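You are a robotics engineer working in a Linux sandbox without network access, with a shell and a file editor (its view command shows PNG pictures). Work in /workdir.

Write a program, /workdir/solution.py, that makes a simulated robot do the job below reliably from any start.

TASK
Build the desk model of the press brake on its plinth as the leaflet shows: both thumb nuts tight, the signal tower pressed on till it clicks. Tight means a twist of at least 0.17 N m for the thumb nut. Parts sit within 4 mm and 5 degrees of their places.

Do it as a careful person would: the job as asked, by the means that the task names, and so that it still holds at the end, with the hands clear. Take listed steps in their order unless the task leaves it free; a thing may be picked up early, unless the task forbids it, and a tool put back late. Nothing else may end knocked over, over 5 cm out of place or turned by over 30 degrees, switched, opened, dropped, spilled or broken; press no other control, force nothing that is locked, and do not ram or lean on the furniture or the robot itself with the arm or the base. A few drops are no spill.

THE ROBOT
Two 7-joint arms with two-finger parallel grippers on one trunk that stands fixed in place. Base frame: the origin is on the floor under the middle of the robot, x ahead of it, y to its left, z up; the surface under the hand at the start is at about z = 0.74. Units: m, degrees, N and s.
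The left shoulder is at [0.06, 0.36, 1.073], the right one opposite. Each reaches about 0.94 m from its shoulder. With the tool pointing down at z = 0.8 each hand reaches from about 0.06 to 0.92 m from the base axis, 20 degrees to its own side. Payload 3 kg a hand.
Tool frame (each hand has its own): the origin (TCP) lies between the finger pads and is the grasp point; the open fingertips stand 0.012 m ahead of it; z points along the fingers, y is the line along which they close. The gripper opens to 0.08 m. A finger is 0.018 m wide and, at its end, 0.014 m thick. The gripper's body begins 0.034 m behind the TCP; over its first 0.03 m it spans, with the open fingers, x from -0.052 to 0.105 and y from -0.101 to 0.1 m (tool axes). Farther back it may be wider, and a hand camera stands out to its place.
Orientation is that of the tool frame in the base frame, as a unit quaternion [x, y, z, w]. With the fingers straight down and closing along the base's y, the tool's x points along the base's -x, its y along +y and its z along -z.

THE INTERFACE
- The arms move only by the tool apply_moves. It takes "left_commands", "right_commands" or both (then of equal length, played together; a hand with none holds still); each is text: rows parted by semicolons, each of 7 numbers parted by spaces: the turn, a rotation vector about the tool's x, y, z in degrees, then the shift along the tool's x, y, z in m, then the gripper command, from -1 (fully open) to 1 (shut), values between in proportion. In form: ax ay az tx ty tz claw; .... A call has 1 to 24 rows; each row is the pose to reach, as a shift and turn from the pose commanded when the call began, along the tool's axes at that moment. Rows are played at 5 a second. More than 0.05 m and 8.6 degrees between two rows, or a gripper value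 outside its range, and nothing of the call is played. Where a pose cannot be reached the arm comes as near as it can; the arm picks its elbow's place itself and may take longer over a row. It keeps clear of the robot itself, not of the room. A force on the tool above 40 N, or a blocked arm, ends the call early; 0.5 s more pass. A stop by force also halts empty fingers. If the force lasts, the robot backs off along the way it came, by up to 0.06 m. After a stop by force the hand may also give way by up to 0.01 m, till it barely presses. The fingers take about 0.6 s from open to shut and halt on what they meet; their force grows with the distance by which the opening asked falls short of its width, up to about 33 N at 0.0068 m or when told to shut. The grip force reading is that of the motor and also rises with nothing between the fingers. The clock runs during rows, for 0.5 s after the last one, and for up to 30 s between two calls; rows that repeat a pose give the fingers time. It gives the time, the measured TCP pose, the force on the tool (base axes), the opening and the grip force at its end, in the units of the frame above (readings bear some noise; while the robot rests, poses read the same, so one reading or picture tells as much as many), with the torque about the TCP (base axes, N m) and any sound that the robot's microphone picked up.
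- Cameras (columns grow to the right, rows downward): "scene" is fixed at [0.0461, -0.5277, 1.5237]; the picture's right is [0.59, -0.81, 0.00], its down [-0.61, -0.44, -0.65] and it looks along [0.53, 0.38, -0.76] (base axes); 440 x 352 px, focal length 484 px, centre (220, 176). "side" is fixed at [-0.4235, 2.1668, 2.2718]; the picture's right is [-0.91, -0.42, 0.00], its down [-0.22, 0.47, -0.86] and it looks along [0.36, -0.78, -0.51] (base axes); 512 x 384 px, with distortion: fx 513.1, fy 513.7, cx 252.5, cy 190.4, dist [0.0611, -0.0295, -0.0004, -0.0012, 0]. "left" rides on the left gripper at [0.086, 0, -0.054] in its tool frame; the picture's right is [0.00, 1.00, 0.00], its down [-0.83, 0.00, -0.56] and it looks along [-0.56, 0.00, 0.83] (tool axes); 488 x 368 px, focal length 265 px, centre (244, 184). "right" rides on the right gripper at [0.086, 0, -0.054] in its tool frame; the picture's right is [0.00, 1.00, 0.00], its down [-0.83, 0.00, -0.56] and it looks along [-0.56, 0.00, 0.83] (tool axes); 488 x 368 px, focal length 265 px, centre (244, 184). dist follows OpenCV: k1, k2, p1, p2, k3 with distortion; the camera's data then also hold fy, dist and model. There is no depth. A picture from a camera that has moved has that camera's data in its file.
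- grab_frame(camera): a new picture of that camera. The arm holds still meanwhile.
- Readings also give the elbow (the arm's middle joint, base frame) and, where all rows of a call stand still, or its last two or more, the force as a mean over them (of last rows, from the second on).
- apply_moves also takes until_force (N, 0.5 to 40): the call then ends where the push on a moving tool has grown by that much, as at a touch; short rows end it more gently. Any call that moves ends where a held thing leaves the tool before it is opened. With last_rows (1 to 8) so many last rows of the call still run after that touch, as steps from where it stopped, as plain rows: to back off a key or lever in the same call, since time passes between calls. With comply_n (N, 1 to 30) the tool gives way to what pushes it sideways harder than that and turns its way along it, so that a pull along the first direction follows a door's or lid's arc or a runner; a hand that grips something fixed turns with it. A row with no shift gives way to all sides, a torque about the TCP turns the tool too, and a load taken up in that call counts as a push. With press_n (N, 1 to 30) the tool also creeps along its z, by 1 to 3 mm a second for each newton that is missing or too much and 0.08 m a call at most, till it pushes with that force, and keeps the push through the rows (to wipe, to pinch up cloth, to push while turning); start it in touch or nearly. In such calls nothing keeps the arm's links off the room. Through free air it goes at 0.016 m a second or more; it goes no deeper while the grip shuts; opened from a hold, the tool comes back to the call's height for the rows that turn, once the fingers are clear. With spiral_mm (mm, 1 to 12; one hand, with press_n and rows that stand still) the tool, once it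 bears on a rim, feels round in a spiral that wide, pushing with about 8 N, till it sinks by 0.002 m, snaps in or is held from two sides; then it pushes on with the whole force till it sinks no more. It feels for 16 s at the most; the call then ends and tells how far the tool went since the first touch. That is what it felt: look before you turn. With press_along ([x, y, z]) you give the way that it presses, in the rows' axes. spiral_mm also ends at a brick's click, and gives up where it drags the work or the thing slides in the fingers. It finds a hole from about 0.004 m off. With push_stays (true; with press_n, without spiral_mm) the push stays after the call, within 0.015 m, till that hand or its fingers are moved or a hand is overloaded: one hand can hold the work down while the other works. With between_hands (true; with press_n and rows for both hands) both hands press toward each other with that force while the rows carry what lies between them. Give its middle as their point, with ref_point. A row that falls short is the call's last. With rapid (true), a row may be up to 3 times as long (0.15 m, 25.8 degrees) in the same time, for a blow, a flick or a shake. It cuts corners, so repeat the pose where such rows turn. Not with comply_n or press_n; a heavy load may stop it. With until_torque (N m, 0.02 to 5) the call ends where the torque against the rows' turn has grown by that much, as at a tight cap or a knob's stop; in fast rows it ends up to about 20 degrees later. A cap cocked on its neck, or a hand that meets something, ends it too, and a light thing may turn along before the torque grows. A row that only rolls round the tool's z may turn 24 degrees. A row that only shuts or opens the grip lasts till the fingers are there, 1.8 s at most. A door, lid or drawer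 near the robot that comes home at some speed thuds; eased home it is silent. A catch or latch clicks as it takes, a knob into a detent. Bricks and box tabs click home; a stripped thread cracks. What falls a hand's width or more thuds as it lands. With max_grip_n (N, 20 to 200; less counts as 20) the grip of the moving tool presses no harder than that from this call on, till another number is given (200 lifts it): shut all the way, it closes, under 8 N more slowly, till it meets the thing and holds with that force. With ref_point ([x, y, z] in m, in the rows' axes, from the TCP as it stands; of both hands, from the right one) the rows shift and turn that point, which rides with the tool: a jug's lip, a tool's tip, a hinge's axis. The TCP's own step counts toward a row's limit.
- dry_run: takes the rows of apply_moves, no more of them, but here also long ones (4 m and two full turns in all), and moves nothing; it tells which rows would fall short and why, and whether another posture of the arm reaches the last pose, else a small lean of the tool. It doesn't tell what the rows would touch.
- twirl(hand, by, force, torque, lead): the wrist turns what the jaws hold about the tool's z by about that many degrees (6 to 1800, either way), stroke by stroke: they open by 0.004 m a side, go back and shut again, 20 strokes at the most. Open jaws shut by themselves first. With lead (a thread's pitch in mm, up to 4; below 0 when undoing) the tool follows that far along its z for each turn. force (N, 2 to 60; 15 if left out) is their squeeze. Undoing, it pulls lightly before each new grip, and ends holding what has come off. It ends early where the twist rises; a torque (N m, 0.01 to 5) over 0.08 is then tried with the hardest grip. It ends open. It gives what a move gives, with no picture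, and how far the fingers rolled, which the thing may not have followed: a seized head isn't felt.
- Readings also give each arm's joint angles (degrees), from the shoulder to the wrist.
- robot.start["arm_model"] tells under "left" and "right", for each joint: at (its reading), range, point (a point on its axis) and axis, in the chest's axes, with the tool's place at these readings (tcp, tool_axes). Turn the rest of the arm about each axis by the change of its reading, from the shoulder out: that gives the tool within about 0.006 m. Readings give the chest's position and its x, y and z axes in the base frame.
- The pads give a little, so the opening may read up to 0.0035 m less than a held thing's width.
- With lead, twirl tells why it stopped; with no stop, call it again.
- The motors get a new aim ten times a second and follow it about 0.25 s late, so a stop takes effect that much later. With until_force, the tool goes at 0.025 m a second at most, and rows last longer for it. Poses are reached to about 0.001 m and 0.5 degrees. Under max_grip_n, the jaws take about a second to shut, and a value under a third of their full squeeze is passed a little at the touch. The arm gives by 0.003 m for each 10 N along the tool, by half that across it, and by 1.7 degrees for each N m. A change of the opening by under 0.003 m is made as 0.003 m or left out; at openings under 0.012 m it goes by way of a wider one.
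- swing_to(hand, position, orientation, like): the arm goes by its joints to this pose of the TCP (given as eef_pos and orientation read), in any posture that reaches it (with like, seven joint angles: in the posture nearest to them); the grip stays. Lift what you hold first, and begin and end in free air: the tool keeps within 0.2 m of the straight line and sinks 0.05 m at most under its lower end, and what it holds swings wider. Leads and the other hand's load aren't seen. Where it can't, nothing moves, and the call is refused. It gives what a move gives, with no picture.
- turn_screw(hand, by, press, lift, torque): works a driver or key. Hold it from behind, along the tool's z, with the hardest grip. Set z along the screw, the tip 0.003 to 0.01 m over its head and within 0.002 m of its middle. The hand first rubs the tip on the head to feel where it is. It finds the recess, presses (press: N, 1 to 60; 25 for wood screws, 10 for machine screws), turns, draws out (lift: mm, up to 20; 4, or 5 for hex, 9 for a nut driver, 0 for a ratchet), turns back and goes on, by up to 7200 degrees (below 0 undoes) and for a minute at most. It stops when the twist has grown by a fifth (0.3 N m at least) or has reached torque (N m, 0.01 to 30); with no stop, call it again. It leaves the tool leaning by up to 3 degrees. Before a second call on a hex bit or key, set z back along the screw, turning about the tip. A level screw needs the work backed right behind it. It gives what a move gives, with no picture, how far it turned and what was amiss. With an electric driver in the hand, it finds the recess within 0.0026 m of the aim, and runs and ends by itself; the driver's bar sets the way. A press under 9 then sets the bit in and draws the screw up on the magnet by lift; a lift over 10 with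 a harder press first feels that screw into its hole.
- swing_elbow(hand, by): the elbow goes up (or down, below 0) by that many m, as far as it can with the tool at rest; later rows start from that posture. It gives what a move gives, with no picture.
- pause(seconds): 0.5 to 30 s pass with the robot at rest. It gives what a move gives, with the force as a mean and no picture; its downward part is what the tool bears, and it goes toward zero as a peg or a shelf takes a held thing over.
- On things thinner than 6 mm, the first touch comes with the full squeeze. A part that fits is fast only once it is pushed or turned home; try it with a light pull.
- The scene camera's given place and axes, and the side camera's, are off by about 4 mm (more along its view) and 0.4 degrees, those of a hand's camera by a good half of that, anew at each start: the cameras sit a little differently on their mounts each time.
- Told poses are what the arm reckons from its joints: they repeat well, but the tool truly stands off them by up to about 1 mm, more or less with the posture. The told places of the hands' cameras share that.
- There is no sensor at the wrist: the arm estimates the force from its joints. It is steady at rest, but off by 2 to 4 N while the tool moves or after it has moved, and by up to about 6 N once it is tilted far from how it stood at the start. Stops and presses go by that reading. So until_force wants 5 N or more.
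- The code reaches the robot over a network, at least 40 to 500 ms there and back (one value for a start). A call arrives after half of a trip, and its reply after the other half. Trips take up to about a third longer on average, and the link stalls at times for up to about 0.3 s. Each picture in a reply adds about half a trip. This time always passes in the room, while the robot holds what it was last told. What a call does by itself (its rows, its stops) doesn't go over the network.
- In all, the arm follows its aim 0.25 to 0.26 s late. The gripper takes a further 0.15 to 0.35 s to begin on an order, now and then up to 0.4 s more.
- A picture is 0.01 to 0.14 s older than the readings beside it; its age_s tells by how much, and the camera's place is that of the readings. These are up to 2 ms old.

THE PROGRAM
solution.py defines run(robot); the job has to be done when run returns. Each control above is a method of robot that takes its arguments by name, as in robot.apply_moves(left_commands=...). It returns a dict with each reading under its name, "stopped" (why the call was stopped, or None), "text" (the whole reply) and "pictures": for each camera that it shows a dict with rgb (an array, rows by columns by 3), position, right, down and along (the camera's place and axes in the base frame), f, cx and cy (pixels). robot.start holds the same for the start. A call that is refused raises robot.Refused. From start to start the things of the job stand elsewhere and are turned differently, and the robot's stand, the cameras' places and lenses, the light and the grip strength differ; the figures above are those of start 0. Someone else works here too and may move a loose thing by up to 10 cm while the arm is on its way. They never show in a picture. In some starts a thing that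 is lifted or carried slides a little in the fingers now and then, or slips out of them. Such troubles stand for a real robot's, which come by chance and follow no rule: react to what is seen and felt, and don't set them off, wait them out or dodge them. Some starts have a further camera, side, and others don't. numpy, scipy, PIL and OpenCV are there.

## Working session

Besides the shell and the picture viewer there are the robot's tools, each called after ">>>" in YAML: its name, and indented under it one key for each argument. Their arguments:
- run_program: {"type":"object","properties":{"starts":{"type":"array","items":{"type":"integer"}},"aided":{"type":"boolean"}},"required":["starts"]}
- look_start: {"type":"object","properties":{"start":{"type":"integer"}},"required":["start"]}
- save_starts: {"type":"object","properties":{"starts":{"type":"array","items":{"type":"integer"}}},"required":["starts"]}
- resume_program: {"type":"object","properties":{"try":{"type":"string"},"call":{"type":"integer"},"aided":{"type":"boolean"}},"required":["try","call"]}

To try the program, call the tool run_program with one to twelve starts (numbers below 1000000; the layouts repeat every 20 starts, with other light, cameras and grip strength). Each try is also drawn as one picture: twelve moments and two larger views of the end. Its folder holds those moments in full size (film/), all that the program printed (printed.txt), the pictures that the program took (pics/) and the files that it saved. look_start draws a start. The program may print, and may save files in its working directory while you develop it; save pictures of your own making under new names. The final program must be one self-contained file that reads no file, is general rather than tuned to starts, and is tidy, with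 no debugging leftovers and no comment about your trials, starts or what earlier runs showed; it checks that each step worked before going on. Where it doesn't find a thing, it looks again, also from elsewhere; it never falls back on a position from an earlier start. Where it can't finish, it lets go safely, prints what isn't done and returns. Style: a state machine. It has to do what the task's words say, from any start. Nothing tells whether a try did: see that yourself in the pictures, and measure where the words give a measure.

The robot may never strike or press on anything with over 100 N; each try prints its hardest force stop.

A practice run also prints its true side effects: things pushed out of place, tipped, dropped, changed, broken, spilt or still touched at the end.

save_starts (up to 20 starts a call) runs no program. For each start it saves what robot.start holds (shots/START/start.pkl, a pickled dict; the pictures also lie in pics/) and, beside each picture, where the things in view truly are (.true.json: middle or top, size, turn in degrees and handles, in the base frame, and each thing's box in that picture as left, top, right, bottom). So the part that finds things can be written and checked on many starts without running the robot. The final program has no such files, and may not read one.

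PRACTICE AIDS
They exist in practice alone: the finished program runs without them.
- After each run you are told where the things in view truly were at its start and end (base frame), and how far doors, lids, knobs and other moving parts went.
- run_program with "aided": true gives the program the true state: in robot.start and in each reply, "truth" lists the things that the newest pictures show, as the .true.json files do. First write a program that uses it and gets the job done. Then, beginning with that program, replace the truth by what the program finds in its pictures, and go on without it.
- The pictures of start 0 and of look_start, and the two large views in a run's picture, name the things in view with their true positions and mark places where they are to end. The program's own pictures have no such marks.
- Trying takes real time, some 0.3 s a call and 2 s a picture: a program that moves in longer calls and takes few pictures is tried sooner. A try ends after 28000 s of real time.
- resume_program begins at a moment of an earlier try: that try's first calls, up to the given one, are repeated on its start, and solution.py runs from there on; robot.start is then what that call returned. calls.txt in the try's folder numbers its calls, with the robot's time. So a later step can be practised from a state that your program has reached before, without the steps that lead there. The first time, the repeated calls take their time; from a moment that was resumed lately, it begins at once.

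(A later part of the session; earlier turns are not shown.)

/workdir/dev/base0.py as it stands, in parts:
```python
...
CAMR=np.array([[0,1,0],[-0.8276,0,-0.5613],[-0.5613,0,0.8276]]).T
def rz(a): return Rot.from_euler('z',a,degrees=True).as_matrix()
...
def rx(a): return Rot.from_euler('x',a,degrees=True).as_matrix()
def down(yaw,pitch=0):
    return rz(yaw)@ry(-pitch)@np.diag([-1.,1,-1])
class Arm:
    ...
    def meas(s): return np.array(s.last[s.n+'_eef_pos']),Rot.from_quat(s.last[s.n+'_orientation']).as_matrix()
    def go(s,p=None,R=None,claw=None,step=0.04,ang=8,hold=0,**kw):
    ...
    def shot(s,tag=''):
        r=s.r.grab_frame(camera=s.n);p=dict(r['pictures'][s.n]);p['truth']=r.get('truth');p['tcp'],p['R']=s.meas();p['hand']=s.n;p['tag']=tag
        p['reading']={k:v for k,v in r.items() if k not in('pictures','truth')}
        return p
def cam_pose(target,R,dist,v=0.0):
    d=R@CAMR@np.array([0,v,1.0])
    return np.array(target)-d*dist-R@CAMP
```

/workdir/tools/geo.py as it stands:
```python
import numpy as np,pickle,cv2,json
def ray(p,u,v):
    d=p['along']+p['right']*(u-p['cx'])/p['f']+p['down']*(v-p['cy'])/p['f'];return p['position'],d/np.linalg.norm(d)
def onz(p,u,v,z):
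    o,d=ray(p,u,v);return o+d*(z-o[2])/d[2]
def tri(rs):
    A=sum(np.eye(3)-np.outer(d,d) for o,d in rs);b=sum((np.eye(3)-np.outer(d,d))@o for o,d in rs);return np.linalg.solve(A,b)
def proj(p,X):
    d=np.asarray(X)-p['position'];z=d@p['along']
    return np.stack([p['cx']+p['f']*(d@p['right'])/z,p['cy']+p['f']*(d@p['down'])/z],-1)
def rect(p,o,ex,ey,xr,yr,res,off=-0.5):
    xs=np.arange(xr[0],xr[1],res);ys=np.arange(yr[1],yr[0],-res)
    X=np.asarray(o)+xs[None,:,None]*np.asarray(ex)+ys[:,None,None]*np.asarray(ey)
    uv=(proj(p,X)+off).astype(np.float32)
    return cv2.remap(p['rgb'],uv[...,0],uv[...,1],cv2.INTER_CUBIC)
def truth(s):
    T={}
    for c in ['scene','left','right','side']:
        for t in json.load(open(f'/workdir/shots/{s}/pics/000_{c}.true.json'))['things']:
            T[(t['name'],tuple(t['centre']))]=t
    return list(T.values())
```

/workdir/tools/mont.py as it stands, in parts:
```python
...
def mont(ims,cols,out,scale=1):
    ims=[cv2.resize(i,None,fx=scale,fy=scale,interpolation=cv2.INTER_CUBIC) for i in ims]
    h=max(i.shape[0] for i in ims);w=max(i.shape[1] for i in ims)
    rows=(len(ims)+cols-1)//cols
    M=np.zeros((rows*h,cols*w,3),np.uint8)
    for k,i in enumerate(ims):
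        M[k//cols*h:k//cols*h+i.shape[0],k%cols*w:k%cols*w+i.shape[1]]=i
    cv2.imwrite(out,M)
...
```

View /workdir/view/leaf1.png

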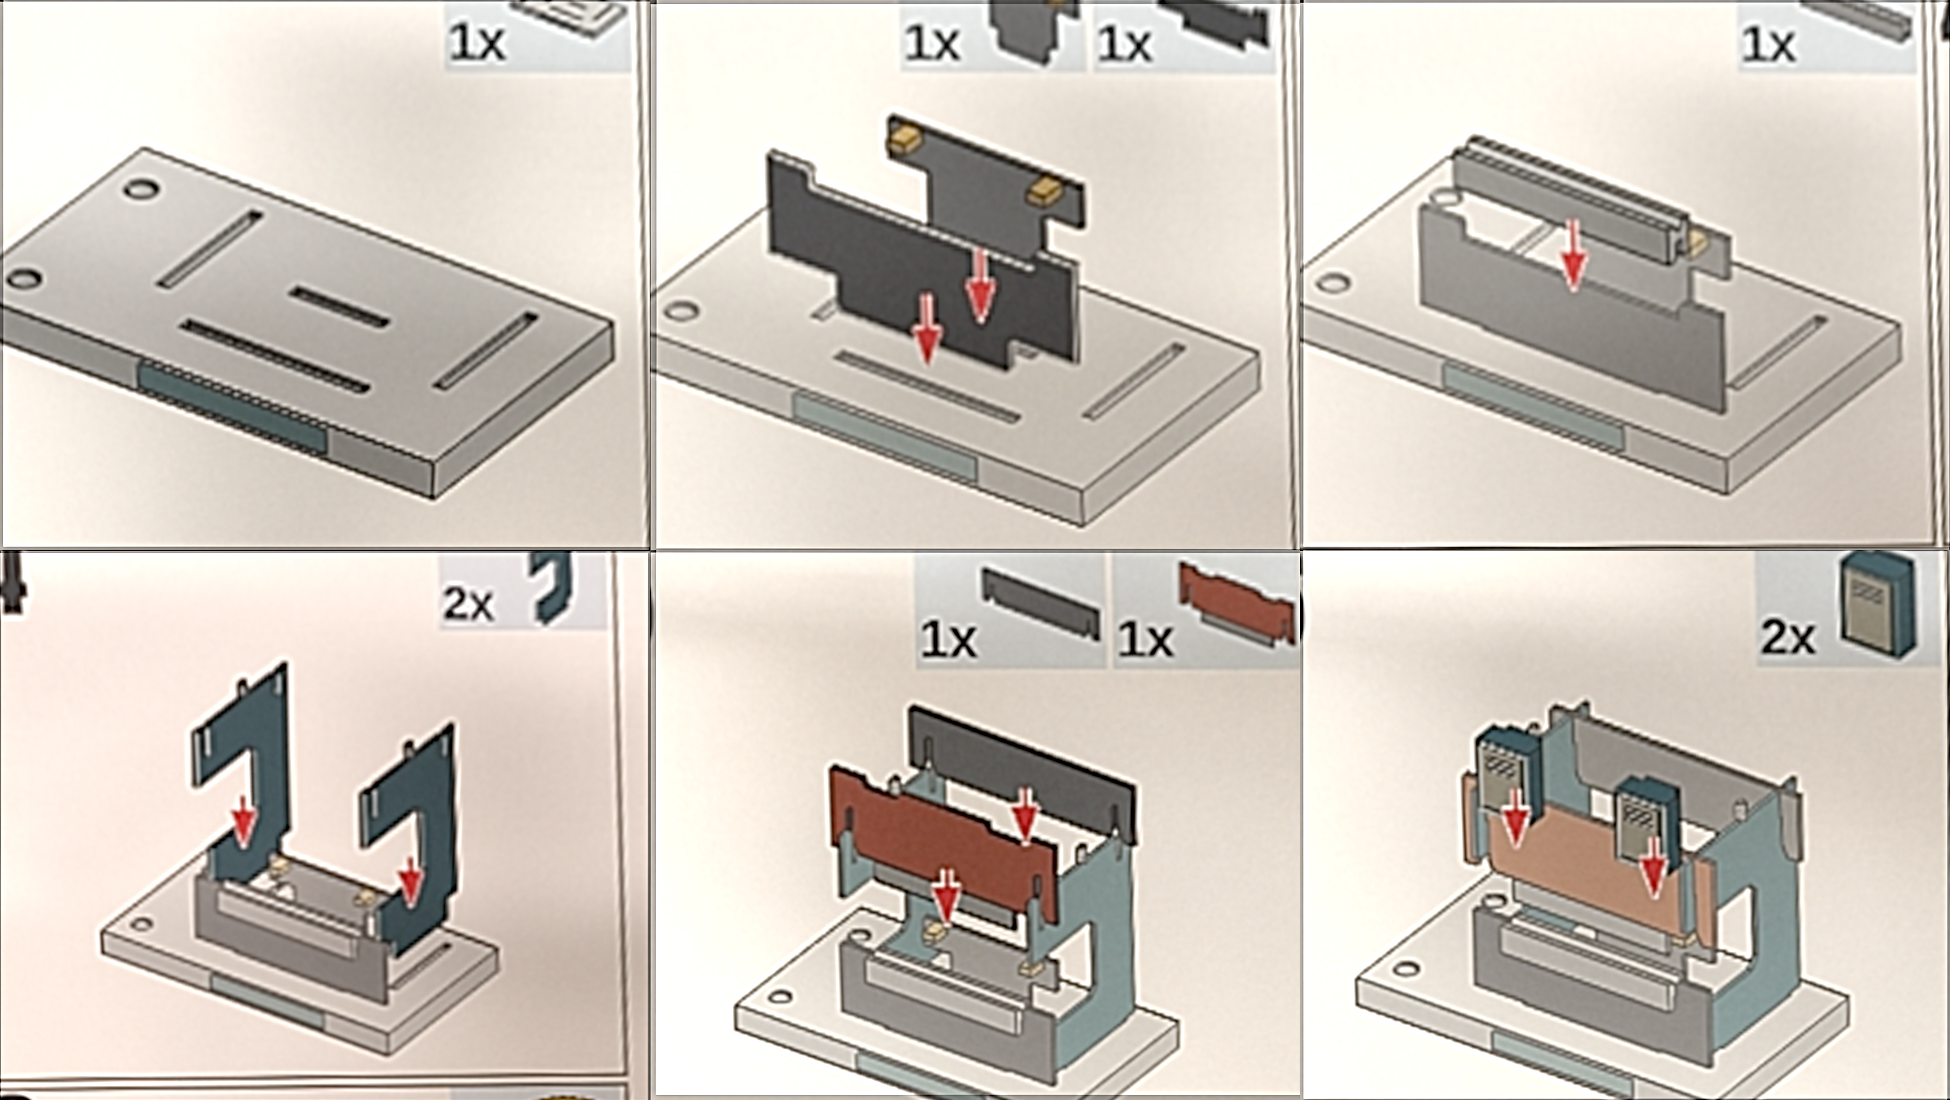

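View /workdir/view/leaf2.png

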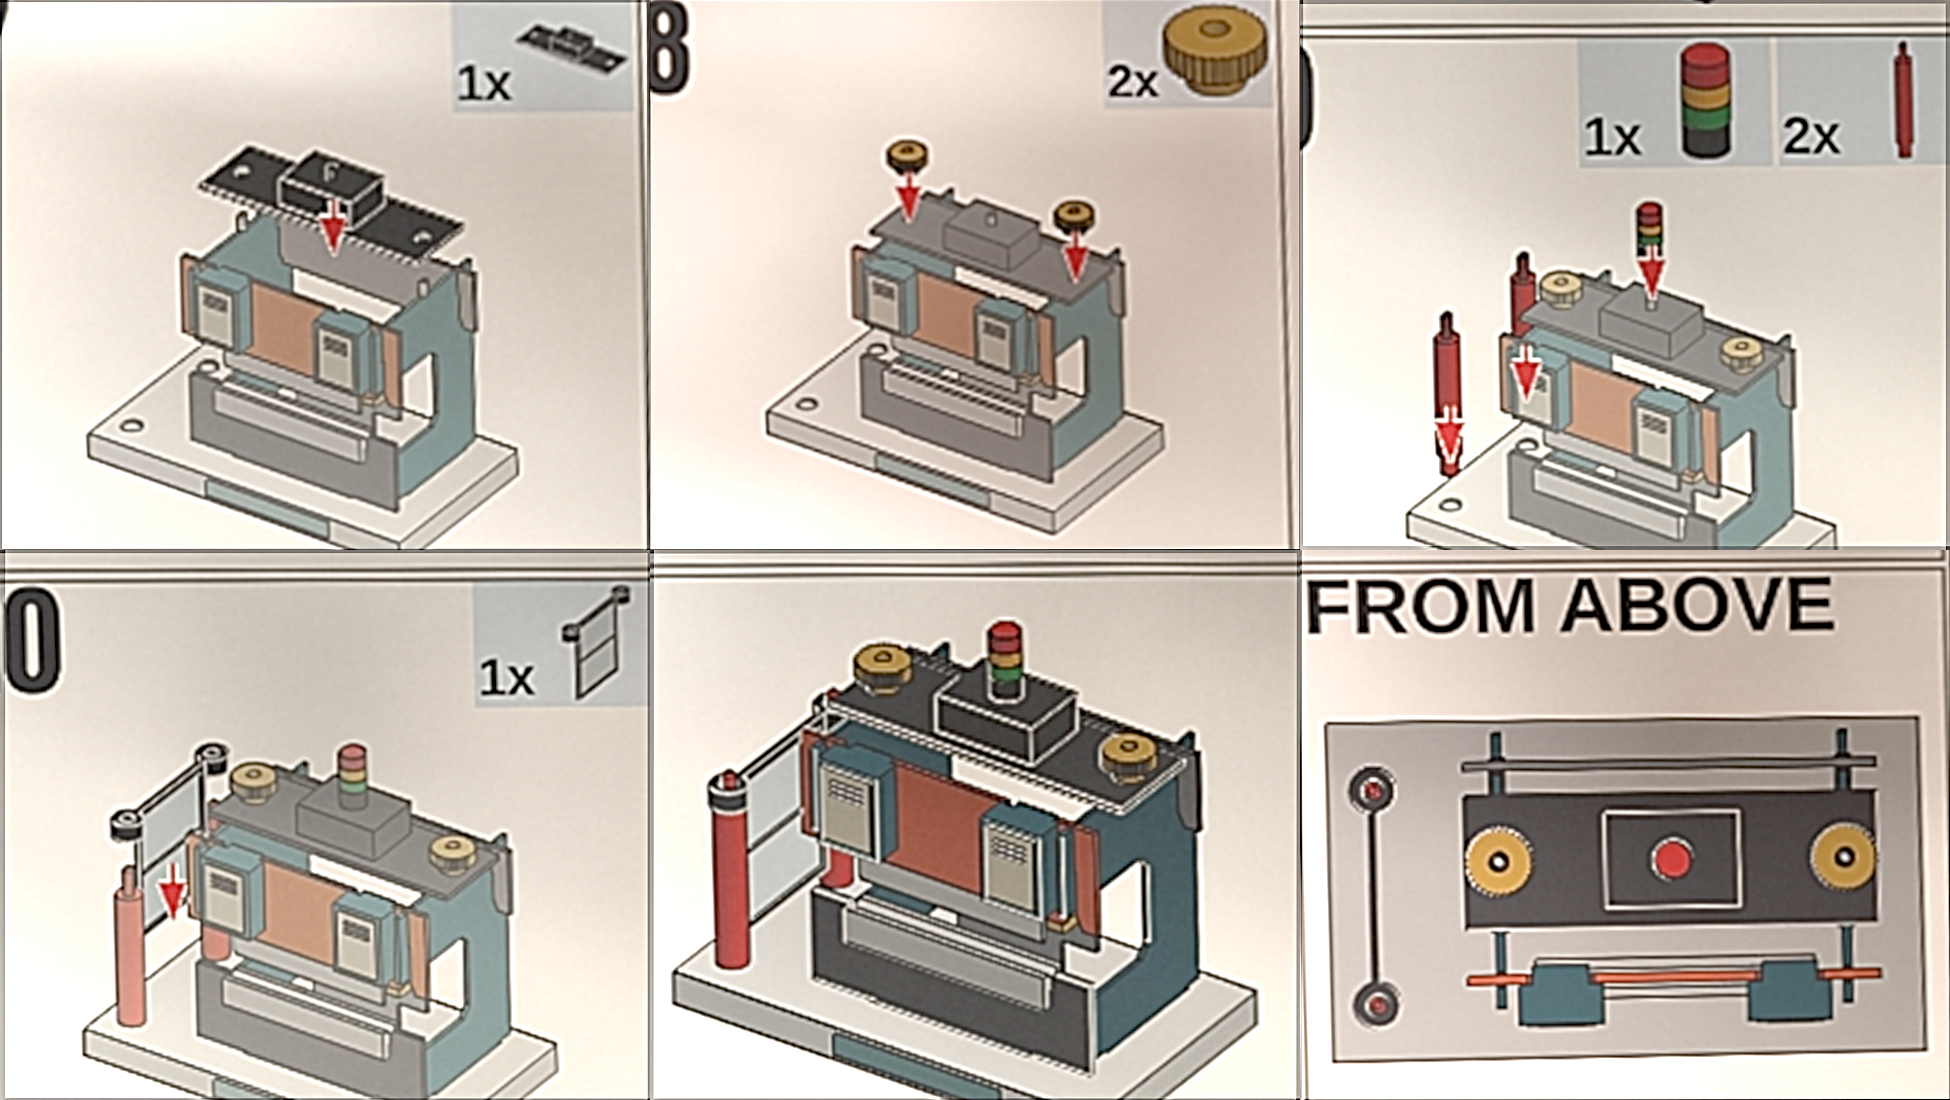

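```bash
cd /workdir; cat >> tools/geo.py <<'E'
def grid(im,xr,yr,res,step=0.01,col=(0,255,255)):
    im=np.ascontiguousarray(im)
    for x in np.arange(np.ceil(xr[0]/step),np.floor(xr[1]/step)+1)*step:
        u=int(round((x-xr[0])/res))
        cv2.putText(im,'%d'%round(x*1000),(u-10,10),0,0.35,col,1)
        for y in np.arange(np.ceil(yr[0]/step),np.floor(yr[1]/step)+1)*step:
            v=int(round((yr[1]-y)/res))
            cv2.line(im,(u-2,v),(u+2,v),col,1);cv2.line(im,(u,v-2),(u,v+2),col,1)
    for y in np.arange(np.ceil(yr[0]/step),np.floor(yr[1]/step)+1)*step:
        cv2.putText(im,'%d'%round(y*1000),(0,int(round((yr[1]-y)/res))+4),0,0.35,col,1)
    return im
def gam(im,g=0.7,pc=99):
    return (255*np.clip(im/np.percentile(im,pc),0,1)**g).astype(np.uint8)
E
python3 - <<'E'
import sys;sys.path.insert(0,'tools');from geo import *;from mont import mont
O=pickle.load(open('runs/003_start11/leaf.pkl','rb'))
P=[p for p in O if p['tag']=='plinth'];C=[p for p in O if p['tag']=='plinthc']
xr=(-.115,.115);yr=(-.07,.07);res=0.00024
ims=[grid(rect(p,[.597,.01,.758],[0,-1,0],[1,0,0],xr,yr,res)[...,::-1],xr,yr,res) for p in (P[0],P[5])]
ims+=[cv2.resize(p['rgb'][:290,:,::-1],None,fx=2,fy=2,interpolation=cv2.INTER_CUBIC) for p in C[:2]]
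mont(ims,2,'view/a.png')
for p in P: print(p['hand'],p['R'].T@(p['position']-p['tcp']),p['R'].T@p['along'],p['R'].T@p['right'])
E
```

```text
left [ 0.0857466   0.00029026 -0.05406863] [-0.5625085   0.0015696   0.82680613] [ 1.95915621e-03  1.00003005e+00 -5.54085730e-04]
left [ 8.59834210e-02 -3.37904769e-05 -5.40304560e-02] [-5.62512608e-01 -4.83929981e-04  8.26793651e-01] [0.00171696 0.99997994 0.00169793]
left [ 0.08558317 -0.00027944 -0.05399641] [-5.62399686e-01  6.65357298e-04  8.26976354e-01] [ 3.38109813e-04  9.99975004e-01 -5.35635405e-04]
left [ 0.08558621  0.00021099 -0.0540493 ] [-5.63460614e-01 -4.74130040e-04  8.26160106e-01] [-8.73967475e-05  1.00000694e+00  5.60483015e-04]
left [ 8.53877908e-02 -3.32040944e-05 -5.44219999e-02] [-5.62546834e-01 -4.52279636e-04  8.26739255e-01] [-6.44274127e-04  1.00003939e+00  1.11562480e-04]
right [ 0.08594751  0.00038878 -0.05529994] [-5.62429518e-01  6.56463299e-04  8.26854132e-01] [-9.04392990e-04  1.00000413e+00 -1.37630482e-03]
right [ 0.08607512  0.00017548 -0.05525706] [-0.56226987  0.00179801  0.82692743] [ 0.00104413  1.00000735 -0.00146665]
right [ 8.61128615e-02 -9.98660742e-05 -5.50689124e-02] [-5.61796250e-01 -5.45773242e-04  8.27238451e-01] [3.15472228e-04 1.00003477e+00 8.41067449e-04]
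right [ 0.08556251  0.00025245 -0.05544658] [-5.61562976e-01 -1.92962576e-04  8.27403461e-01] [2.98898817e-04 1.00000235e+00 4.45240509e-04]
right [ 0.08573818 -0.00038544 -0.05521917] [-5.62687882e-01  1.73409806e-04  8.26576039e-01] [-4.22046040e-05  9.99982818e-01 -2.26264539e-04]
```

View /workdir/view/a.png

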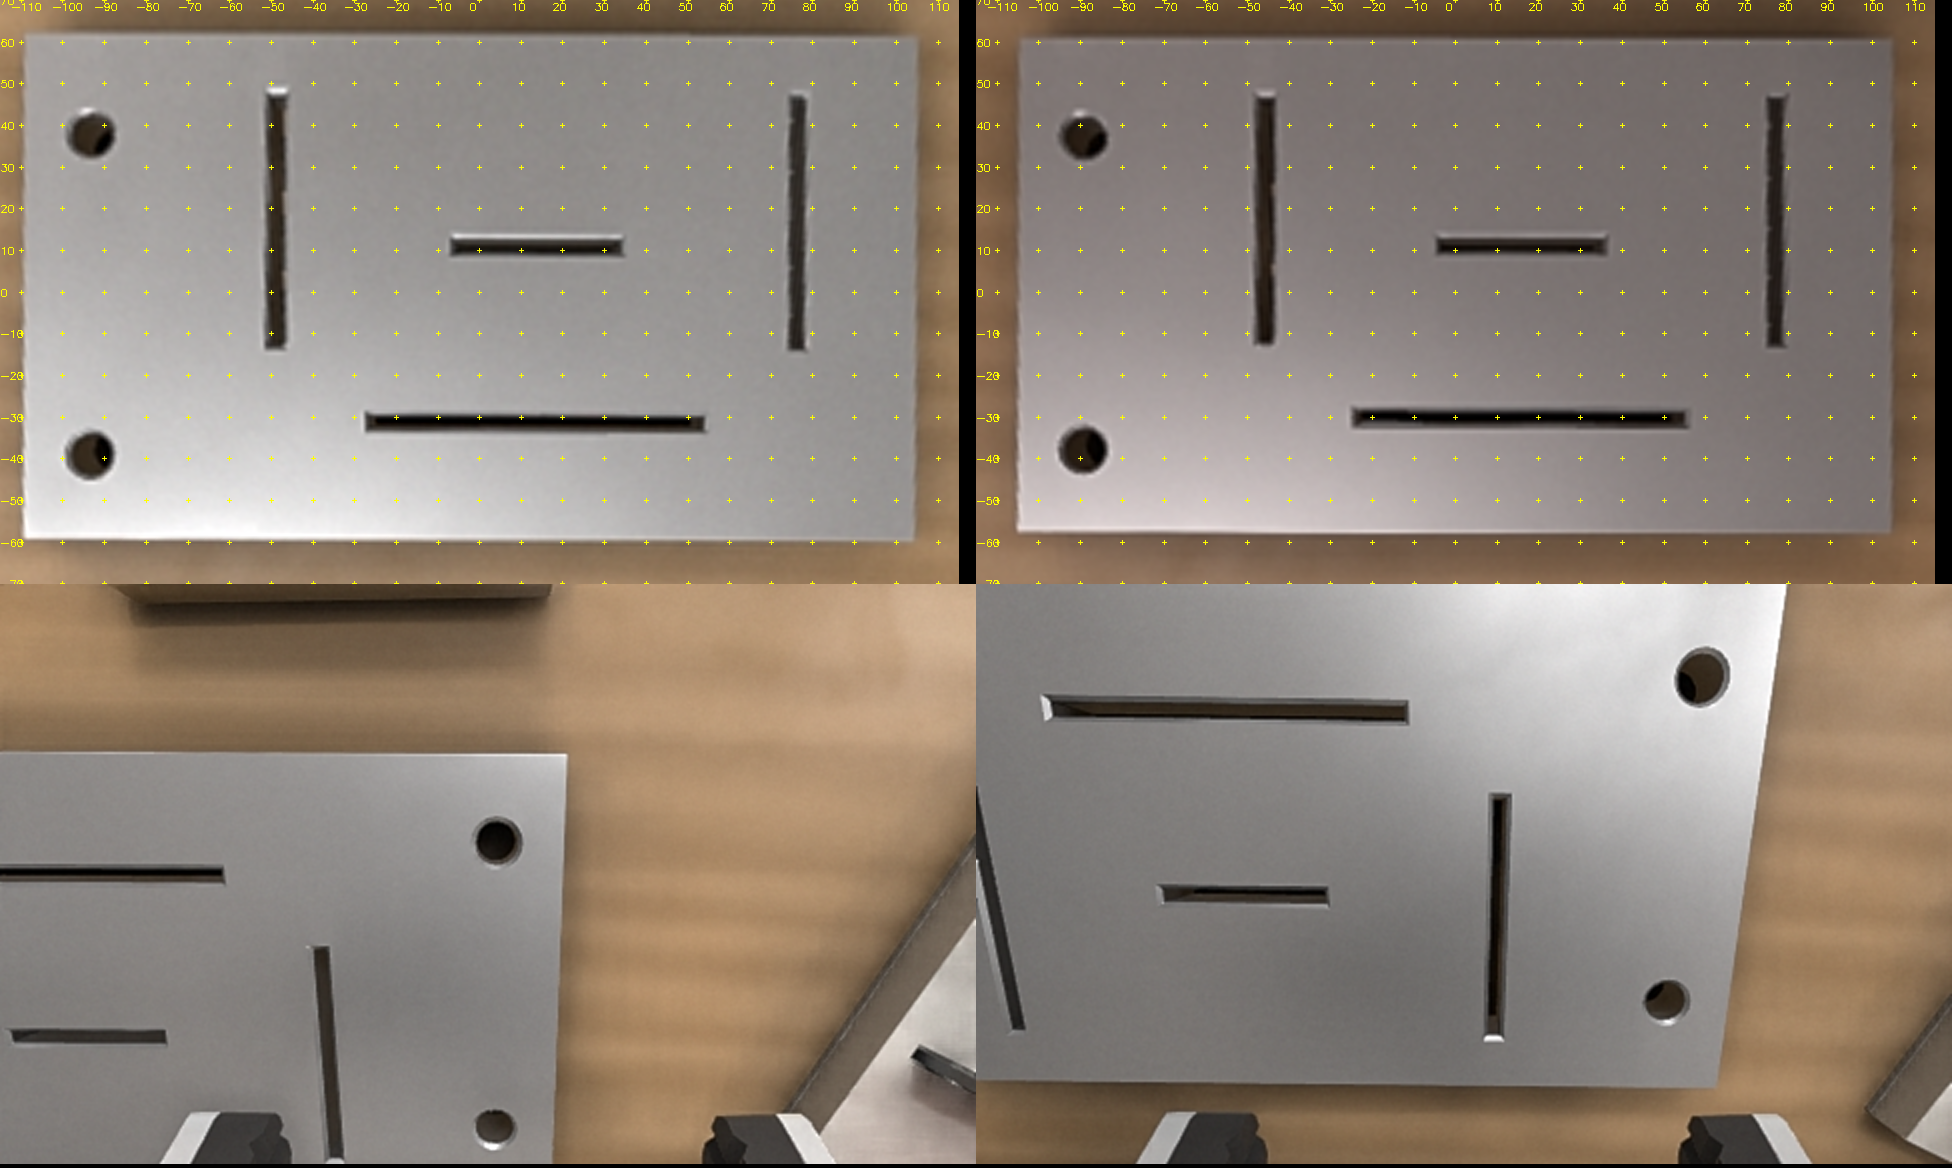

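```bash
cd /workdir; cat > dev/kin0.py <<'E'
import numpy as np
from scipy.spatial.transform import Rotation as Rot
def axang(a,t):
    K=np.array([[0,-a[2],a[1]],[a[2],0,-a[0]],[-a[1],a[0],0]])
    return np.eye(3)+np.sin(t)*K+(1-np.cos(t))*K@K
class Kin:
    def __init__(s,start,n):
        m=start['arm_model'][n];C=np.array(start['chest axes']).T;c=np.array(start['chest position'])
        s.q0=np.radians(m['at']);s.lim=np.radians(m['range'])
        s.pt=np.array(m['point'])@C.T+c;s.ax=np.array(m['axis'])@C.T;s.ax/=np.linalg.norm(s.ax,axis=1)[:,None]
        s.tcp=C@m['tcp']+c;s.R0=C@np.array(m['tool_axes']).T
    def fk(s,q):
        R=np.eye(3);t=np.zeros(3);P=[];A=[]
        for i in range(7):
            P.append(R@s.pt[i]+t);A.append(R@s.ax[i])
            Q=axang(s.ax[i],q[i]-s.q0[i]);t=t+R@(s.pt[i]-Q@s.pt[i]);R=R@Q
        return R@s.tcp+t,R@s.R0,np.array(P),np.array(A)
    def ik(s,p,R,q,it=60):
        q=np.array(q)
        for _ in range(it):
            x,Q,P,A=s.fk(q);e=np.r_[p-x,0.3*Rot.from_matrix(R@Q.T).as_rotvec()]
            n=np.linalg.norm(e)
            if n<2e-4:break
            J=np.r_[np.cross(A,x-P).T,0.3*A.T]
            e*=min(1,0.08/n)
            dq=J.T@np.linalg.solve(J@J.T+1e-4*np.eye(6),e)
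            bl=((q<=s.lim[:,0]+1e-6)&(dq<0))|((q>=s.lim[:,1]-1e-6)&(dq>0))
            if bl.any():
                J[:,bl]=0;dq=J.T@np.linalg.solve(J@J.T+1e-4*np.eye(6),e)
            q=np.clip(q+dq*min(1,0.3/np.abs(dq).max()),s.lim[:,0],s.lim[:,1])
        return q,n
E
python3 - <<'E'
import sys;sys.path[:0]=['tools','dev'];from geo import *;from kin0 import *;from base0 import *
np.set_printoptions(precision=3,suppress=True,linewidth=150)
st=pickle.load(open('shots/11/start.pkl','rb'))
K={n:Kin(st,n) for n in('left','right')}
O=pickle.load(open('runs/003_start11/leaf.pkl','rb'))
for p in O[:8]+O[8:40:4]:
    k=K[p['hand']];q=p['reading'][p['hand']+'_joint angles'];x,R,P,A=k.fk(np.radians(q));print(p['hand'],q,1000*(x-p['tcp']),np.linalg.norm(P[4]-P[0]).round(3))
k=K['left']
for z in (0.75,0.9,1.0,1.1):
  for x in np.arange(0.8,0.9,0.005):
    q,e=k.ik(np.array([x,0.36,z]),down(0),k.q0)
    if e>1e-3: print(z,x,np.degrees(q));break
for s in range(20):
    T=truth(s);pl=T[0];c=np.array(pl['centre']);R=rz(pl['yaw'])
    d=lambda p,sg:np.hypot(p[0]-.06,p[1]-.36*sg)
    f=lambda x,y:c+R@[x,y,0]
    print(s,'L place %.2f'%max(d(f(.016,y),1) for y in(-.03,.045)),'R place %.2f'%max(d(f(x,y),-1) for x,y in((-.09,.038),(-.09,-.038),(.078,.01))),'picks',[(t['name'],round(min(d(t['centre'],1),d(t['centre'],-1)),2).item()) for t in T[1:] if min(d(t['centre'],1),d(t['centre'],-1))>0.76])
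E
```

```text
Traceback (most recent call last):
  File "<stdin>", line 7, in <module>
KeyError: 'left_joint angles'
```

```bash
cd /workdir; python3 - <<'E'
import sys;sys.path[:0]=['tools','dev'];from geo import *;from kin0 import *;from base0 import *
np.set_printoptions(precision=3,suppress=True,linewidth=150)
st=pickle.load(open('shots/11/start.pkl','rb'))
K={n:Kin(st,n) for n in('left','right')}
O=pickle.load(open('runs/003_start11/leaf.pkl','rb'))
print(O[0]['reading'],[t['name'] for t in O[0]['truth']])
k=K['left']
for z in (0.75,0.9,1.0,1.1):
  for x in np.arange(0.8,0.9,0.005):
    q,e=k.ik(np.array([x,0.36,z]),down(0),k.q0)
    if e>1e-3: print(z,x,np.degrees(q));break
for s in range(20):
    T=truth(s);pl=T[0];c=np.array(pl['centre']);R=rz(pl['yaw'])
    d=lambda p,sg:np.hypot(p[0]-.06,p[1]-.36*sg)
    f=lambda x,y:c+R@[x,y,0]
    print(s,'L place %.2f'%max(d(f(.016,y),1) for y in(-.03,.045)),'R place %.2f'%max(d(f(x,y),-1) for x,y in((-.09,.038),(-.09,-.038),(.078,.01))),'picks',[(t['name'],round(min(d(t['centre'],1),d(t['centre'],-1)),2).item()) for t in T[1:] if min(d(t['centre'],1),d(t['centre'],-1))>0.76])
E
```

```text
{'stopped': None, 'text': 'taken', 'taken': ''} ['model plinth', 'model bed', 'model die', 'model back gauge', 'side frame', 'side frame', 'tie bar', 'model ram', 'drive housing', 'drive housing', 'top cover', 'fence post', 'fence post', 'fence panel', 'thumb nut', 'thumb nut']
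0.75 0.8600000000000001 [-0.004 84.596  0.13  26.855 -0.133 68.353  0.035]
0.9 0.8700000000000001 [ 0.037 74.793 -0.024 22.914  0.029 82.069  0.006]
1.0 0.8600000000000001 [ 0.067 67.85  -0.163 21.036  0.157 90.884 -0.012]
1.1 0.8300000000000001 [ 0.187 56.435 -0.538 26.762  0.456 96.628 -0.078]
0 L place 0.69 R place 0.70 picks []
1 L place 0.66 R place 0.65 picks []
2 L place 0.70 R place 0.76 picks [('model ram', 0.77), ('thumb nut', 0.83)]
3 L place 0.87 R place 0.89 picks [('model ram', 0.8), ('thumb nut', 0.8)]
4 L place 0.75 R place 0.70 picks [('thumb nut', 0.78)]
5 L place 0.70 R place 0.83 picks []
6 L place 0.73 R place 0.73 picks [('drive housing', 0.77), ('drive housing', 0.82)]
7 L place 0.65 R place 0.85 picks []
8 L place 0.78 R place 0.83 picks [('model ram', 0.77), ('drive housing', 0.83)]
9 L place 0.73 R place 0.75 picks [('thumb nut', 0.79)]
10 L place 0.75 R place 0.77 picks []
11 L place 0.69 R place 0.74 picks []
12 L place 0.79 R place 0.80 picks []
13 L place 0.70 R place 0.66 picks []
14 L place 0.82 R place 0.86 picks [('drive housing', 0.85), ('fence post', 0.77)]
15 L place 0.70 R place 0.70 picks [('model die', 0.78), ('thumb nut', 0.79)]
16 L place 0.72 R place 0.78 picks []
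17 L place 0.70 R place 0.81 picks [('drive housing', 0.79), ('drive housing', 0.8), ('fence post', 0.77)]
18 L place 0.72 R place 0.71 picks []
19 L place 0.75 R place 0.74 picks []
```

```bash
cd /workdir; python3 - <<'E'
import sys;sys.path[:0]=['tools','dev'];from geo import *
np.set_printoptions(precision=4,suppress=True,linewidth=150)
O=pickle.load(open('runs/003_start11/leaf.pkl','rb'))
for p in O:
    if p['tag']!='plinth':continue
    r,g,b=p['rgb'].astype(float).transpose(2,0,1)
    m=((r>2.5*g)&(r>50)).astype(np.uint8)
    n,l,s,c=cv2.connectedComponentsWithStats(m)
    print([(s[i,4].item(),onz(p,*c[i],0.772)[:2]) for i in range(1,n) if 30<s[i,4]<900])
s=pickle.load(open('shots/11/start.pkl','rb'));print(onz(s['pictures']['scene'],266,222,.74))
E
```

```text
[(40, array([0.6679, 0.2163]))]
[]
[]
[]
[]
[(86, array([0.6646, 0.2046]))]
[]
[]
[(43, array([0.665 , 0.2109]))]
[]
[0.4243 0.1885 0.74  ]
```

```bash
cd /workdir; sed -i "s/p\['reading'\]={k:v for k,v in r.items()/p['reading']={k:v for k,v in s.last.items()/" dev/base0.py; cat dev/base0.py > solution.py; cat >> solution.py <<'E'
def wrap(a,c=0,per=360): return (a-c+per/2)%per-per/2+c
def extra(r): return [l for l in r['text'].split('\n') if not l.startswith(('left','right','chest','clock'))]
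def run(robot):
    import cv2
    L=Arm(robot,'left');Rr=Arm(robot,'right')
    T=robot.start['truth'];out=[]
    L.go(cam_pose([0.424,0.188,0.76],down(0),0.17,-0.1),down(0),hold=1);p=L.shot('towerlook');out.append(p)
    r,g,b=p['rgb'].astype(float).transpose(2,0,1)
    m=((r>2.5*g)&(r>50));m[260:]=0;m[:,330:]=0;v,u=np.nonzero(m)
    d=p['along']+p['right']*(u.mean()-p['cx'])/p['f']+p['down']*(v.mean()-p['cy'])/p['f'];c=p['position']+d*(0.768-p['position'][2])/d[2];print('tower',c)
    T.append(dict(name='tower',centre=c,yaw=0,foot_top_z=[.74,.772]))
    for i,A,dy,op,depth,cz,small in [(16,L,0,0,0.008,0.012,1),(2,L,0,0,0.002,0.008,1),(3,L,0,.3,.008,.02,0),(1,L,0,.3,.014,.016,0),(6,L,0,.3,.002,.016,0),(7,L,0,.3,.004,.026,0),
             (4,Rr,90,.3,.02,.055,0),(13,Rr,90,.3,.008,.03,0),(11,Rr,90,.2,.025,.03,0),(8,Rr,90,-.3,.004,.018,1),(10,Rr,0,-.6,.012,.01,1),(15,Rr,0,0,-.003,.01,1)]:
        t=T[i];B=Rr if A is L else L;sg=1 if A is L else -1
        yaw=wrap(t['yaw']+dy,10*sg,180);g=np.array([*t['centre'][:2],t['foot_top_z'][1]-depth])
        if i==4: g[:2]+=(rz(yaw)@[-0.02,0,0])[:2]
        A.go([g[0],g[1],1.0],down(yaw),claw=op);A.go(g+[0,0,.03],down(yaw));A.go(g,down(yaw),step=0.01);r=A.go(claw=1,hold=3)
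        print(t['name'],r[A.n+'_opening'],r[A.n+'_grip_force'],r[A.n+'_force'],r[A.n+'_moment'],extra(r))
        out.append(A.shot('own0_%d'%i))
        A.go(g+[0,0,.03],down(yaw),step=0.005);A.go([g[0],g[1],1.05],down(yaw));out.append(A.shot('own_%d'%i))
        H=rx(-62*sg)@down(0);hp=np.array([0.5,0.04*sg,1.03])
        A.go(hp+[0,0.15*sg,0.02],down(0));A.go(hp,H)
        def view(dist,el=0,dx=0,dz=0):
            al=H@[0,sg*np.cos(np.radians(el)),-np.sin(np.radians(el))];dn=H@[0,sg*np.sin(np.radians(el)),np.cos(np.radians(el))]
            Q=np.array([np.cross(dn,al),dn,al]).T@CAMR.T
            B.go(cam_pose(hp+H@[dx,0,cz+dz],Q,dist,-0.1),Q,hold=1)
        view(0.22)
        for roll in ([0,-90*sg,-180*sg] if small or i in(3,13) else [0,-180*sg]):
            A.go(hp,H@rz(roll),ang=20 )
            long_=i in (2,10,3,13) and abs(roll)==90
            d=0.17 if long_ else (0.115 if i in(16,8,15) else 0.135)
            view(d,0,0,0.0);out.append(B.shot('%d_%d_a'%(i,roll)));out[-1]['H']=A.meas()
            if roll==0 and not small:
                view(d,0,0.03,0.03);out.append(B.shot('%d_%d_b'%(i,roll)));out[-1]['H']=A.meas()
            if small and abs(roll)<100:
                view(0.2,30);view(0.08 if i in(16,8,15) else 0.12,45);out.append(B.shot('%d_%d_u'%(i,roll)));out[-1]['H']=A.meas()
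            view(0.22)
        B.go([0.45,-0.4*sg,1.12],rz(-90*sg)@down(0,20) if 0 else B.meas()[1])
        A.go(hp+[0,0.15*sg,0.04],H);A.go(hp+[0,0.15*sg,0.04],down(0))
        A.go([g[0],g[1],1.05],down(yaw));A.go(g+[0,0,.03],down(yaw));r=A.go(g,down(yaw),step=0.005,until_force=10)
        print('  back',np.round(1000*(A.meas()[0]-g),1),r[A.n+'_force'],extra(r))
        A.go(claw=op,hold=3);A.go([g[0],g[1],1.0],down(yaw))
        if i==7: A.go([0.45,0.4,1.1],down(0),claw=-1);B.go([0.45,-0.4,1.1],down(0))
        pickle.dump(out,open('parts.pkl','wb'))
    Rr.go([0.6,-0.02,0.95],down(0),claw=1);Rr.go([0.59,-0.0,0.79],down(90));r=Rr.go([0.59,0,0.76],down(90),until_force=10);print(r['text'])
    p=Rr.meas()[0];r=Rr.go(p+[0.06,0,0],down(90),step=0.005,press_n=10);print(r['text']);Rr.go(Rr.meas()[0]+[0,0,0.2])
E
```

```text
(no output)
```

>>> run_program:
  starts: [11]
  aided: true

```text
start 11: the program ran to its end; ended at 712 s after 405 calls; force stops 6, the hardest at 50 N; side effects: none; picture: runs/004_start11/film.png
truly, at the start (base frame, m): model plinth middle [0.597, 0.01, 0.749], turned -90.0 degrees; model bed middle [0.599, 0.301, 0.772], turned -116.0 degrees; model die middle [0.493, 0.063, 0.748], turned 91.0 degrees; model back gauge middle [0.548, 0.326, 0.774], turned -116.0 degrees; side frame middle [0.626, -0.186, 0.815], turned -97.0 degrees; side frame middle [0.619, -0.236, 0.815], turned -97.0 degrees; tie bar middle [0.644, 0.28, 0.762], turned -116.0 degrees; model ram middle [0.688, 0.258, 0.775], turned -116.0 degrees; drive housing middle [0.414, -0.101, 0.76], turned -154.0 degrees; drive housing middle [0.711, -0.052, 0.76], turned 66.0 degrees; top cover middle [0.442, -0.326, 0.754], turned -128.0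 degrees; fence post middle [0.585, -0.32, 0.796], turned -97.0 degrees; fence post middle [0.649, -0.329, 0.796], turned -97.0 degrees; fence panel middle [0.622, -0.283, 0.781], turned -97.0 degrees; thumb nut middle [0.422, 0.019, 0.747], turned 77.0 degrees; thumb nut middle [0.387, -0.22, 0.747], turned 117.0 degrees
truly, at the end (base frame, m): model plinth middle [0.597, 0.01, 0.749], turned -90.0 degrees; model bed middle [0.598, 0.301, 0.772], turned -116.0 degrees; model die middle [0.502, 0.003, 0.748], turned 94.0 degrees; model back gauge middle [0.547, 0.326, 0.774], turned -116.0 degrees; side frame middle [0.625, -0.188, 0.815], turned -97.0 degrees; side frame middle [0.62, -0.24, 0.815], turned -97.0 degrees; tie bar middle [0.644, 0.281, 0.762], turned -116.0 degrees; model ram middle [0.689, 0.258, 0.775], turned -116.0 degrees; drive housing middle [0.414, -0.099, 0.76], turned -154.0 degrees; drive housing middle [0.711, -0.052, 0.76], turned 66.0 degrees; top cover middle [0.441, -0.326, 0.754], turned -127.0 degrees; fence post middle [0.585, -0.321, 0.796], turned -99.0 degrees; fence post middle [0.649, -0.329, 0.796], turned -97.0 degrees; fence panel middle [0.622, -0.283, 0.781], turned -97.0 degrees; thumb nut middle [0.422, 0.019, 0.747], turned 77.0 degrees; thumb nut middle [0.387, -0.218, 0.747], turned 116.0 degrees
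 by as much as was asked; the commanded pose now lies on the row's line, as far along as the tool got"]
stopped stopped in row 1 (right hand): the force on the tool changed by as much as was asked; the commanded pose now lies on the row's line, as far along as the tool got
clock: 708.9
left_eef_pos: [0.4514, 0.3997, 1.1205]
left_orientation: [0.606, -0.604, 0.366, 0.365]
left_force: [-7.0, -0.8, -0.5]
left_moment: [0.11, -0.77, 1.01]
left_opening: 0.08
left_grip_force: 0.0
left_joint angles: [-136.3, 38.1, 114.9, 138.0, 27.2, 77.3, 69.1]
left_elbow: [-0.0091, 0.5299, 1.343]
right_eef_pos: [0.5896, 0.0005, 0.7703]
right_orientation: [-0.706, 0.708, 0.001, 0.002]
right_force: [0.1, 2.6, -1.5]
right_moment: [-0.41, 0.08, 0.0]
right_opening: 0.0
right_grip_force: 29.1
right_joint angles: [16.2, 44.1, 18.5, 104.1, -22.3, 35.2, -41.6]
right_elbow: [0.3181, -0.2581, 1.2461]
right joints allow a turn about the tool's z of: [200.0, -190.0]
chest position: [-0.0001, 0.0001, 1.073]
chest axes: [[1.0, 0.0, 0.0], [0.0, 1.0, 0.0], [0.0, 0.0, 1.0]]
hardest press of base, trunk or arm so far: 46 N
stops so far: 12, the hardest at 50 N
stopped in row 1 (right hand): the force on the tool changed by as much as was asked; the commanded pose now lies on the row's line, as far along as the tool got
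stopped stopped in row 3 (right hand): the force on the tool passed its limit at 40 N (the readings are from after the stop); the commanded pose is now the measured one
clock: 710.2
left_eef_pos: [0.4513, 0.3996, 1.1206]
left_orientation: [0.606, -0.604, 0.366, 0.365]
left_force: [-6.3, -1.4, -0.3]
left_moment: [0.07, -0.77, 0.95]
left_opening: 0.08
left_grip_force: 0.0
left_joint angles: [-136.3, 38.1, 114.9, 137.9, 27.2, 77.3, 69.1]
left_elbow: [-0.0091, 0.5299, 1.343]
right_eef_pos: [0.5936, 0.0015, 0.7701]
right_orientation: [-0.706, 0.708, 0.001, 0.001]
right_force: [1.7, 3.5, -0.5]
right_moment: [-0.52, 0.24, 0.11]
right_opening: 0.0099
right_grip_force: 0.9
right_joint angles: [16.3, 44.6, 18.5, 103.0, -22.2, 36.0, -41.9]
right_elbow: [0.319, -0.257, 1.2431]
right joints allow a turn about the tool's z of: [200.0, -190.0]
chest position: [-0.0001, 0.0001, 1.073]
chest axes: [[1.0, 0.0, 0.0001], [0.0, 1.0, 0.0], [-0.0001, 0.0, 1.0]]
hardest press of base, trunk or arm so far: 46 N
stops so far: 13, the hardest at 50 N
stopped in row 3 (right hand): the force on the tool passed its limit at 40 N (the readings are from after the stop); the commanded pose is now the measured one
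```

```bash
cd /workdir; head -60 runs/004_start11/printed.txt | grep -v '^left_\|^right_' | cut -c1-330; python3 - <<'E'
import sys;sys.path[:0]=['tools','dev'];from geo import *;from mont import mont
O=pickle.load(open('runs/004_start11/parts.pkl','rb'))
ims=[]
for p in O:
    if 'H' in p:
        im=np.ascontiguousarray(p['rgb'][:300,:,::-1]);cv2.putText(im,p['tag'],(5,25),0,0.9,(0,255,255),2);ims.append(im)
print(len(ims));mont(ims,7,'view/a.png',0.57)
E
```

```text
tower [0.41621696 0.190953   0.768     ]
tower 0.013 37.2 [-2.4, -0.4, 2.6] [-0.14, -0.17, 0.21] []
stopped stopped in row 8 (right hand): the arm was blocked (hand on something outside); the commanded pose is now the measured one
  back [ 0.8 -0.8  0.1] [-1.3, -1.1, 1.5] ['the right wrist leant on something, up to 8 N', 'stops so far: 1']
model die 0.0 28.7 [-0.7, -0.1, 2.7] [-0.02, 0.07, 0.03] ['stops so far: 1']
stopped stopped in row 9 (right hand): the force on the tool passed its limit at 40 N (the readings are from after the stop); the commanded pose is now the measured one
  back [ 0.8 -0.3  0. ] [-1.4, -0.7, 2.5] ['stops so far: 2, the hardest at 40 N']
model back gauge 0.0026 37.2 [1.9, -1.3, 2.0] [0.02, 0.07, -0.02] ['stops so far: 2, the hardest at 40 N']
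stopped stopped in row 8 (right hand): the arm was blocked (hand on something outside); the commanded pose is now the measured one
stopped stopped in row 6 (left hand): the force on the tool changed by as much as was asked; the commanded pose now lies on the row's line, as far along as the tool got
  back [0.2 0.6 0.2] [-0.1, -0.9, 1.8] ['the right wrist leant on something, up to 7 N', 'stops so far: 3, the hardest at 40 N', "stopped in row 6 (left hand): the force on the tool changed by as much as was asked; the commanded pose now lies on the row's line, as far along as the tool got"]
model bed 0.0026 37.1 [-1.3, -0.5, 1.8] [0.04, -0.07, 0.06] ['the right wrist leant on something, up to 6 N', 'stops so far: 3, the hardest at 40 N']
stopped stopped in row 8 (right hand): the force on the tool passed its limit at 40 N (the readings are from after the stop); the commanded pose is now the measured one
  back [-0.1  0.4  0.8] [-1.0, 0.1, 1.7] ['the right wrist leant on something, up to 7 N', 'stops so far: 4, the hardest at 40 N']
tie bar 0.0023 37.1 [-0.7, -1.0, 2.1] [0.17, 0.2, -0.02] ['the right wrist leant on something, up to 6 N', 'stops so far: 4, the hardest at 40 N']
stopped stopped in row 8 (right hand): the arm was blocked (hand on something outside); the commanded pose is now the measured one
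  back [ 0.1  0.6 -0.1] [-0.8, -2.1, 1.8] ['the right wrist leant on something, up to 7 N', 'stops so far: 5, the hardest at 40 N']
model ram 0.0026 36.6 [-0.3, -1.0, 2.7] [-0.03, -0.15, 0.18] ['the right wrist leant on something, up to 7 N', 'stops so far: 5, the hardest at 40 N']
stopped stopped in row 8 (right hand): the arm was blocked; the commanded pose is now the measured one
stopped stopped in row 7 (left hand): the force on the tool changed by as much as was asked; the commanded pose now lies on the row's line, as far along as the tool got
  back [0.9 0.6 1.2] [-1.9, -0.9, 2.5] ['the right wrist leant on something, up to 6 N', 'stops so far: 6, the hardest at 40 N', "stopped in row 7 (left hand): the force on the tool changed by as much as was asked; the commanded pose now lies on the row's line, as far along as the tool got"]
side frame 0.0026 37.0 [0.0, 1.9, 1.2] [-0.66, 0.14, -0.02] ['stops so far: 6, the hardest at 40 N']
  back [ 0.8 -0.7 -0.4] [2.3, 2.5, -1.4] ['stops so far: 6, the hardest at 40 N']
stopped stopped in row 4 (right hand): the force on the tool passed its limit at 40 N (the readings are from after the stop); the commanded pose is now the measured one
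stopped stopped in row 4 (right hand): the force on the tool passed its limit at 50 N (the readings are from after the stop); the commanded pose is now the measured one
fence panel 0.0 28.4 [2.2, 2.5, 4.0] [-0.11, 0.38, 0.06] ['stops so far: 8, the hardest at 50 N']
short [ 0.622 -0.283  0.841] [ 0.6252 -0.2818  0.8519] ["right joints allow a turn about the tool's z of: [140.0, -260.0]", 'stops so far: 8, the hardest at 50 N']
short [ 0.622 -0.283  1.05 ] [ 0.6206 -0.2777  1.0368] ["right joints allow a turn about the tool's z of: [100.0, -220.0]", 'stops so far: 8, the hardest at 50 N']
stopped stopped in row 6 (right hand): the force on the tool passed its limit at 40 N (the readings are from after the stop); the commanded pose is now the measured one
stopped stopped in row 3 (right hand): the force on the tool changed by as much as was asked; the commanded pose now lies on the row's line, as far along as the tool got
  back [ 0.3 -0.4 42.4] [1.5, 2.3, 3.1] ['stops so far: 9, the hardest at 50 N', "stopped in row 3 (right hand): the force on the tool changed by as much as was asked; the commanded pose now lies on the row's line, as far along as the tool got"]
short [ 0.585 -0.32   0.824] [ 0.5871 -0.3192  0.8371] ["right joints allow a turn about the tool's z of: [150.0, -260.0]", 'stops so far: 9, the hardest at 50 N']
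fence post 0.0128 37.3 [-3.7, 4.1, 29.0] [1.64, 0.05, 0.53] ['stops so far: 9, the hardest at 50 N']
short [ 0.585 -0.32   0.854] [ 0.5851 -0.3181  0.8459] ["right joints allow a turn about the tool's z of: [140.0, -260.0]", 'stops so far: 9, the hardest at 50 N']
short [ 0.585 -0.32   1.05 ] [ 0.5862 -0.315   1.0442] ["right joints allow a turn about the tool's z of: [100.0, -220.0]", 'stops so far: 9, the hardest at 50 N']
stopped stopped in row 6 (right hand): the arm was blocked; the commanded pose is now the measured one
stopped stopped in row 4 (right hand): the arm was blocked; the commanded pose is now the measured one
stopped stopped in row 4 (right hand): the force on the tool changed by as much as was asked; the commanded pose now lies on the row's line, as far along as the tool got
  back [-0.4 -0.1 19.2] [1.7, 4.6, -0.6] ['hardest press of base, trunk or arm so far: 46 N', 'stops so far: 11, the hardest at 50 N', "stopped in row 4 (right hand): the force on the tool changed by as much as was asked; the commanded pose now lies on the row's line, as far along as the tool got"]
drive housing 0.0293 36.4 [0.8, 2.8, 1.7] [-0.4, 0.11, 0.04] ['hardest press of base, trunk or arm so far: 46 N', 'stops so far: 11, the hardest at 50 N']
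  back [ 0.5  0.6 -0.1] [2.2, 3.7, 0.4] ['hardest press of base, trunk or arm so far: 46 N', 'stops so far: 11, the hardest at 50 N']
top cover 0.0336 37.4 [2.0, 3.5, 2.4] [-0.55, 0.27, -0.07] ['hardest press of base, trunk or arm so far: 46 N', 'stops so far: 11, the hardest at 50 N']
stopped stopped in row 7 (right hand): the arm was blocked (forearm on something outside); the commanded pose is now the measured one
  back [0.3 0.1 0.4] [-0.6, 5.1, 4.2] ['hardest press of base, trunk or arm so far: 46 N', 'stops so far: 12, the hardest at 50 N']
thumb nut 0.0229 36.8 [-0.1, 2.4, -1.0] [-0.4, 0.05, -0.07] ['hardest press of base, trunk or arm so far: 46 N', 'stops so far: 12, the hardest at 50 N']
stopped stopped in row 7 (right hand): the force on the tool changed by as much as was asked; the commanded pose now lies on the row's line, as far along as the tool got
  back [0.7 0.  0.1] [0.8, 3.5, -0.7] ['hardest press of base, trunk or arm so far: 46 N', 'stops so far: 12, the hardest at 50 N', "stopped in row 7 (right hand): the force on the tool changed by as much as was asked; the commanded pose now lies on the row's line, as far along as the tool got"]
stopped stopped in row 1 (right hand): the force on the tool changed by as much as was asked; the commanded pose now lies on the row's line, as far along as the tool got
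clock: 708.9
48
```

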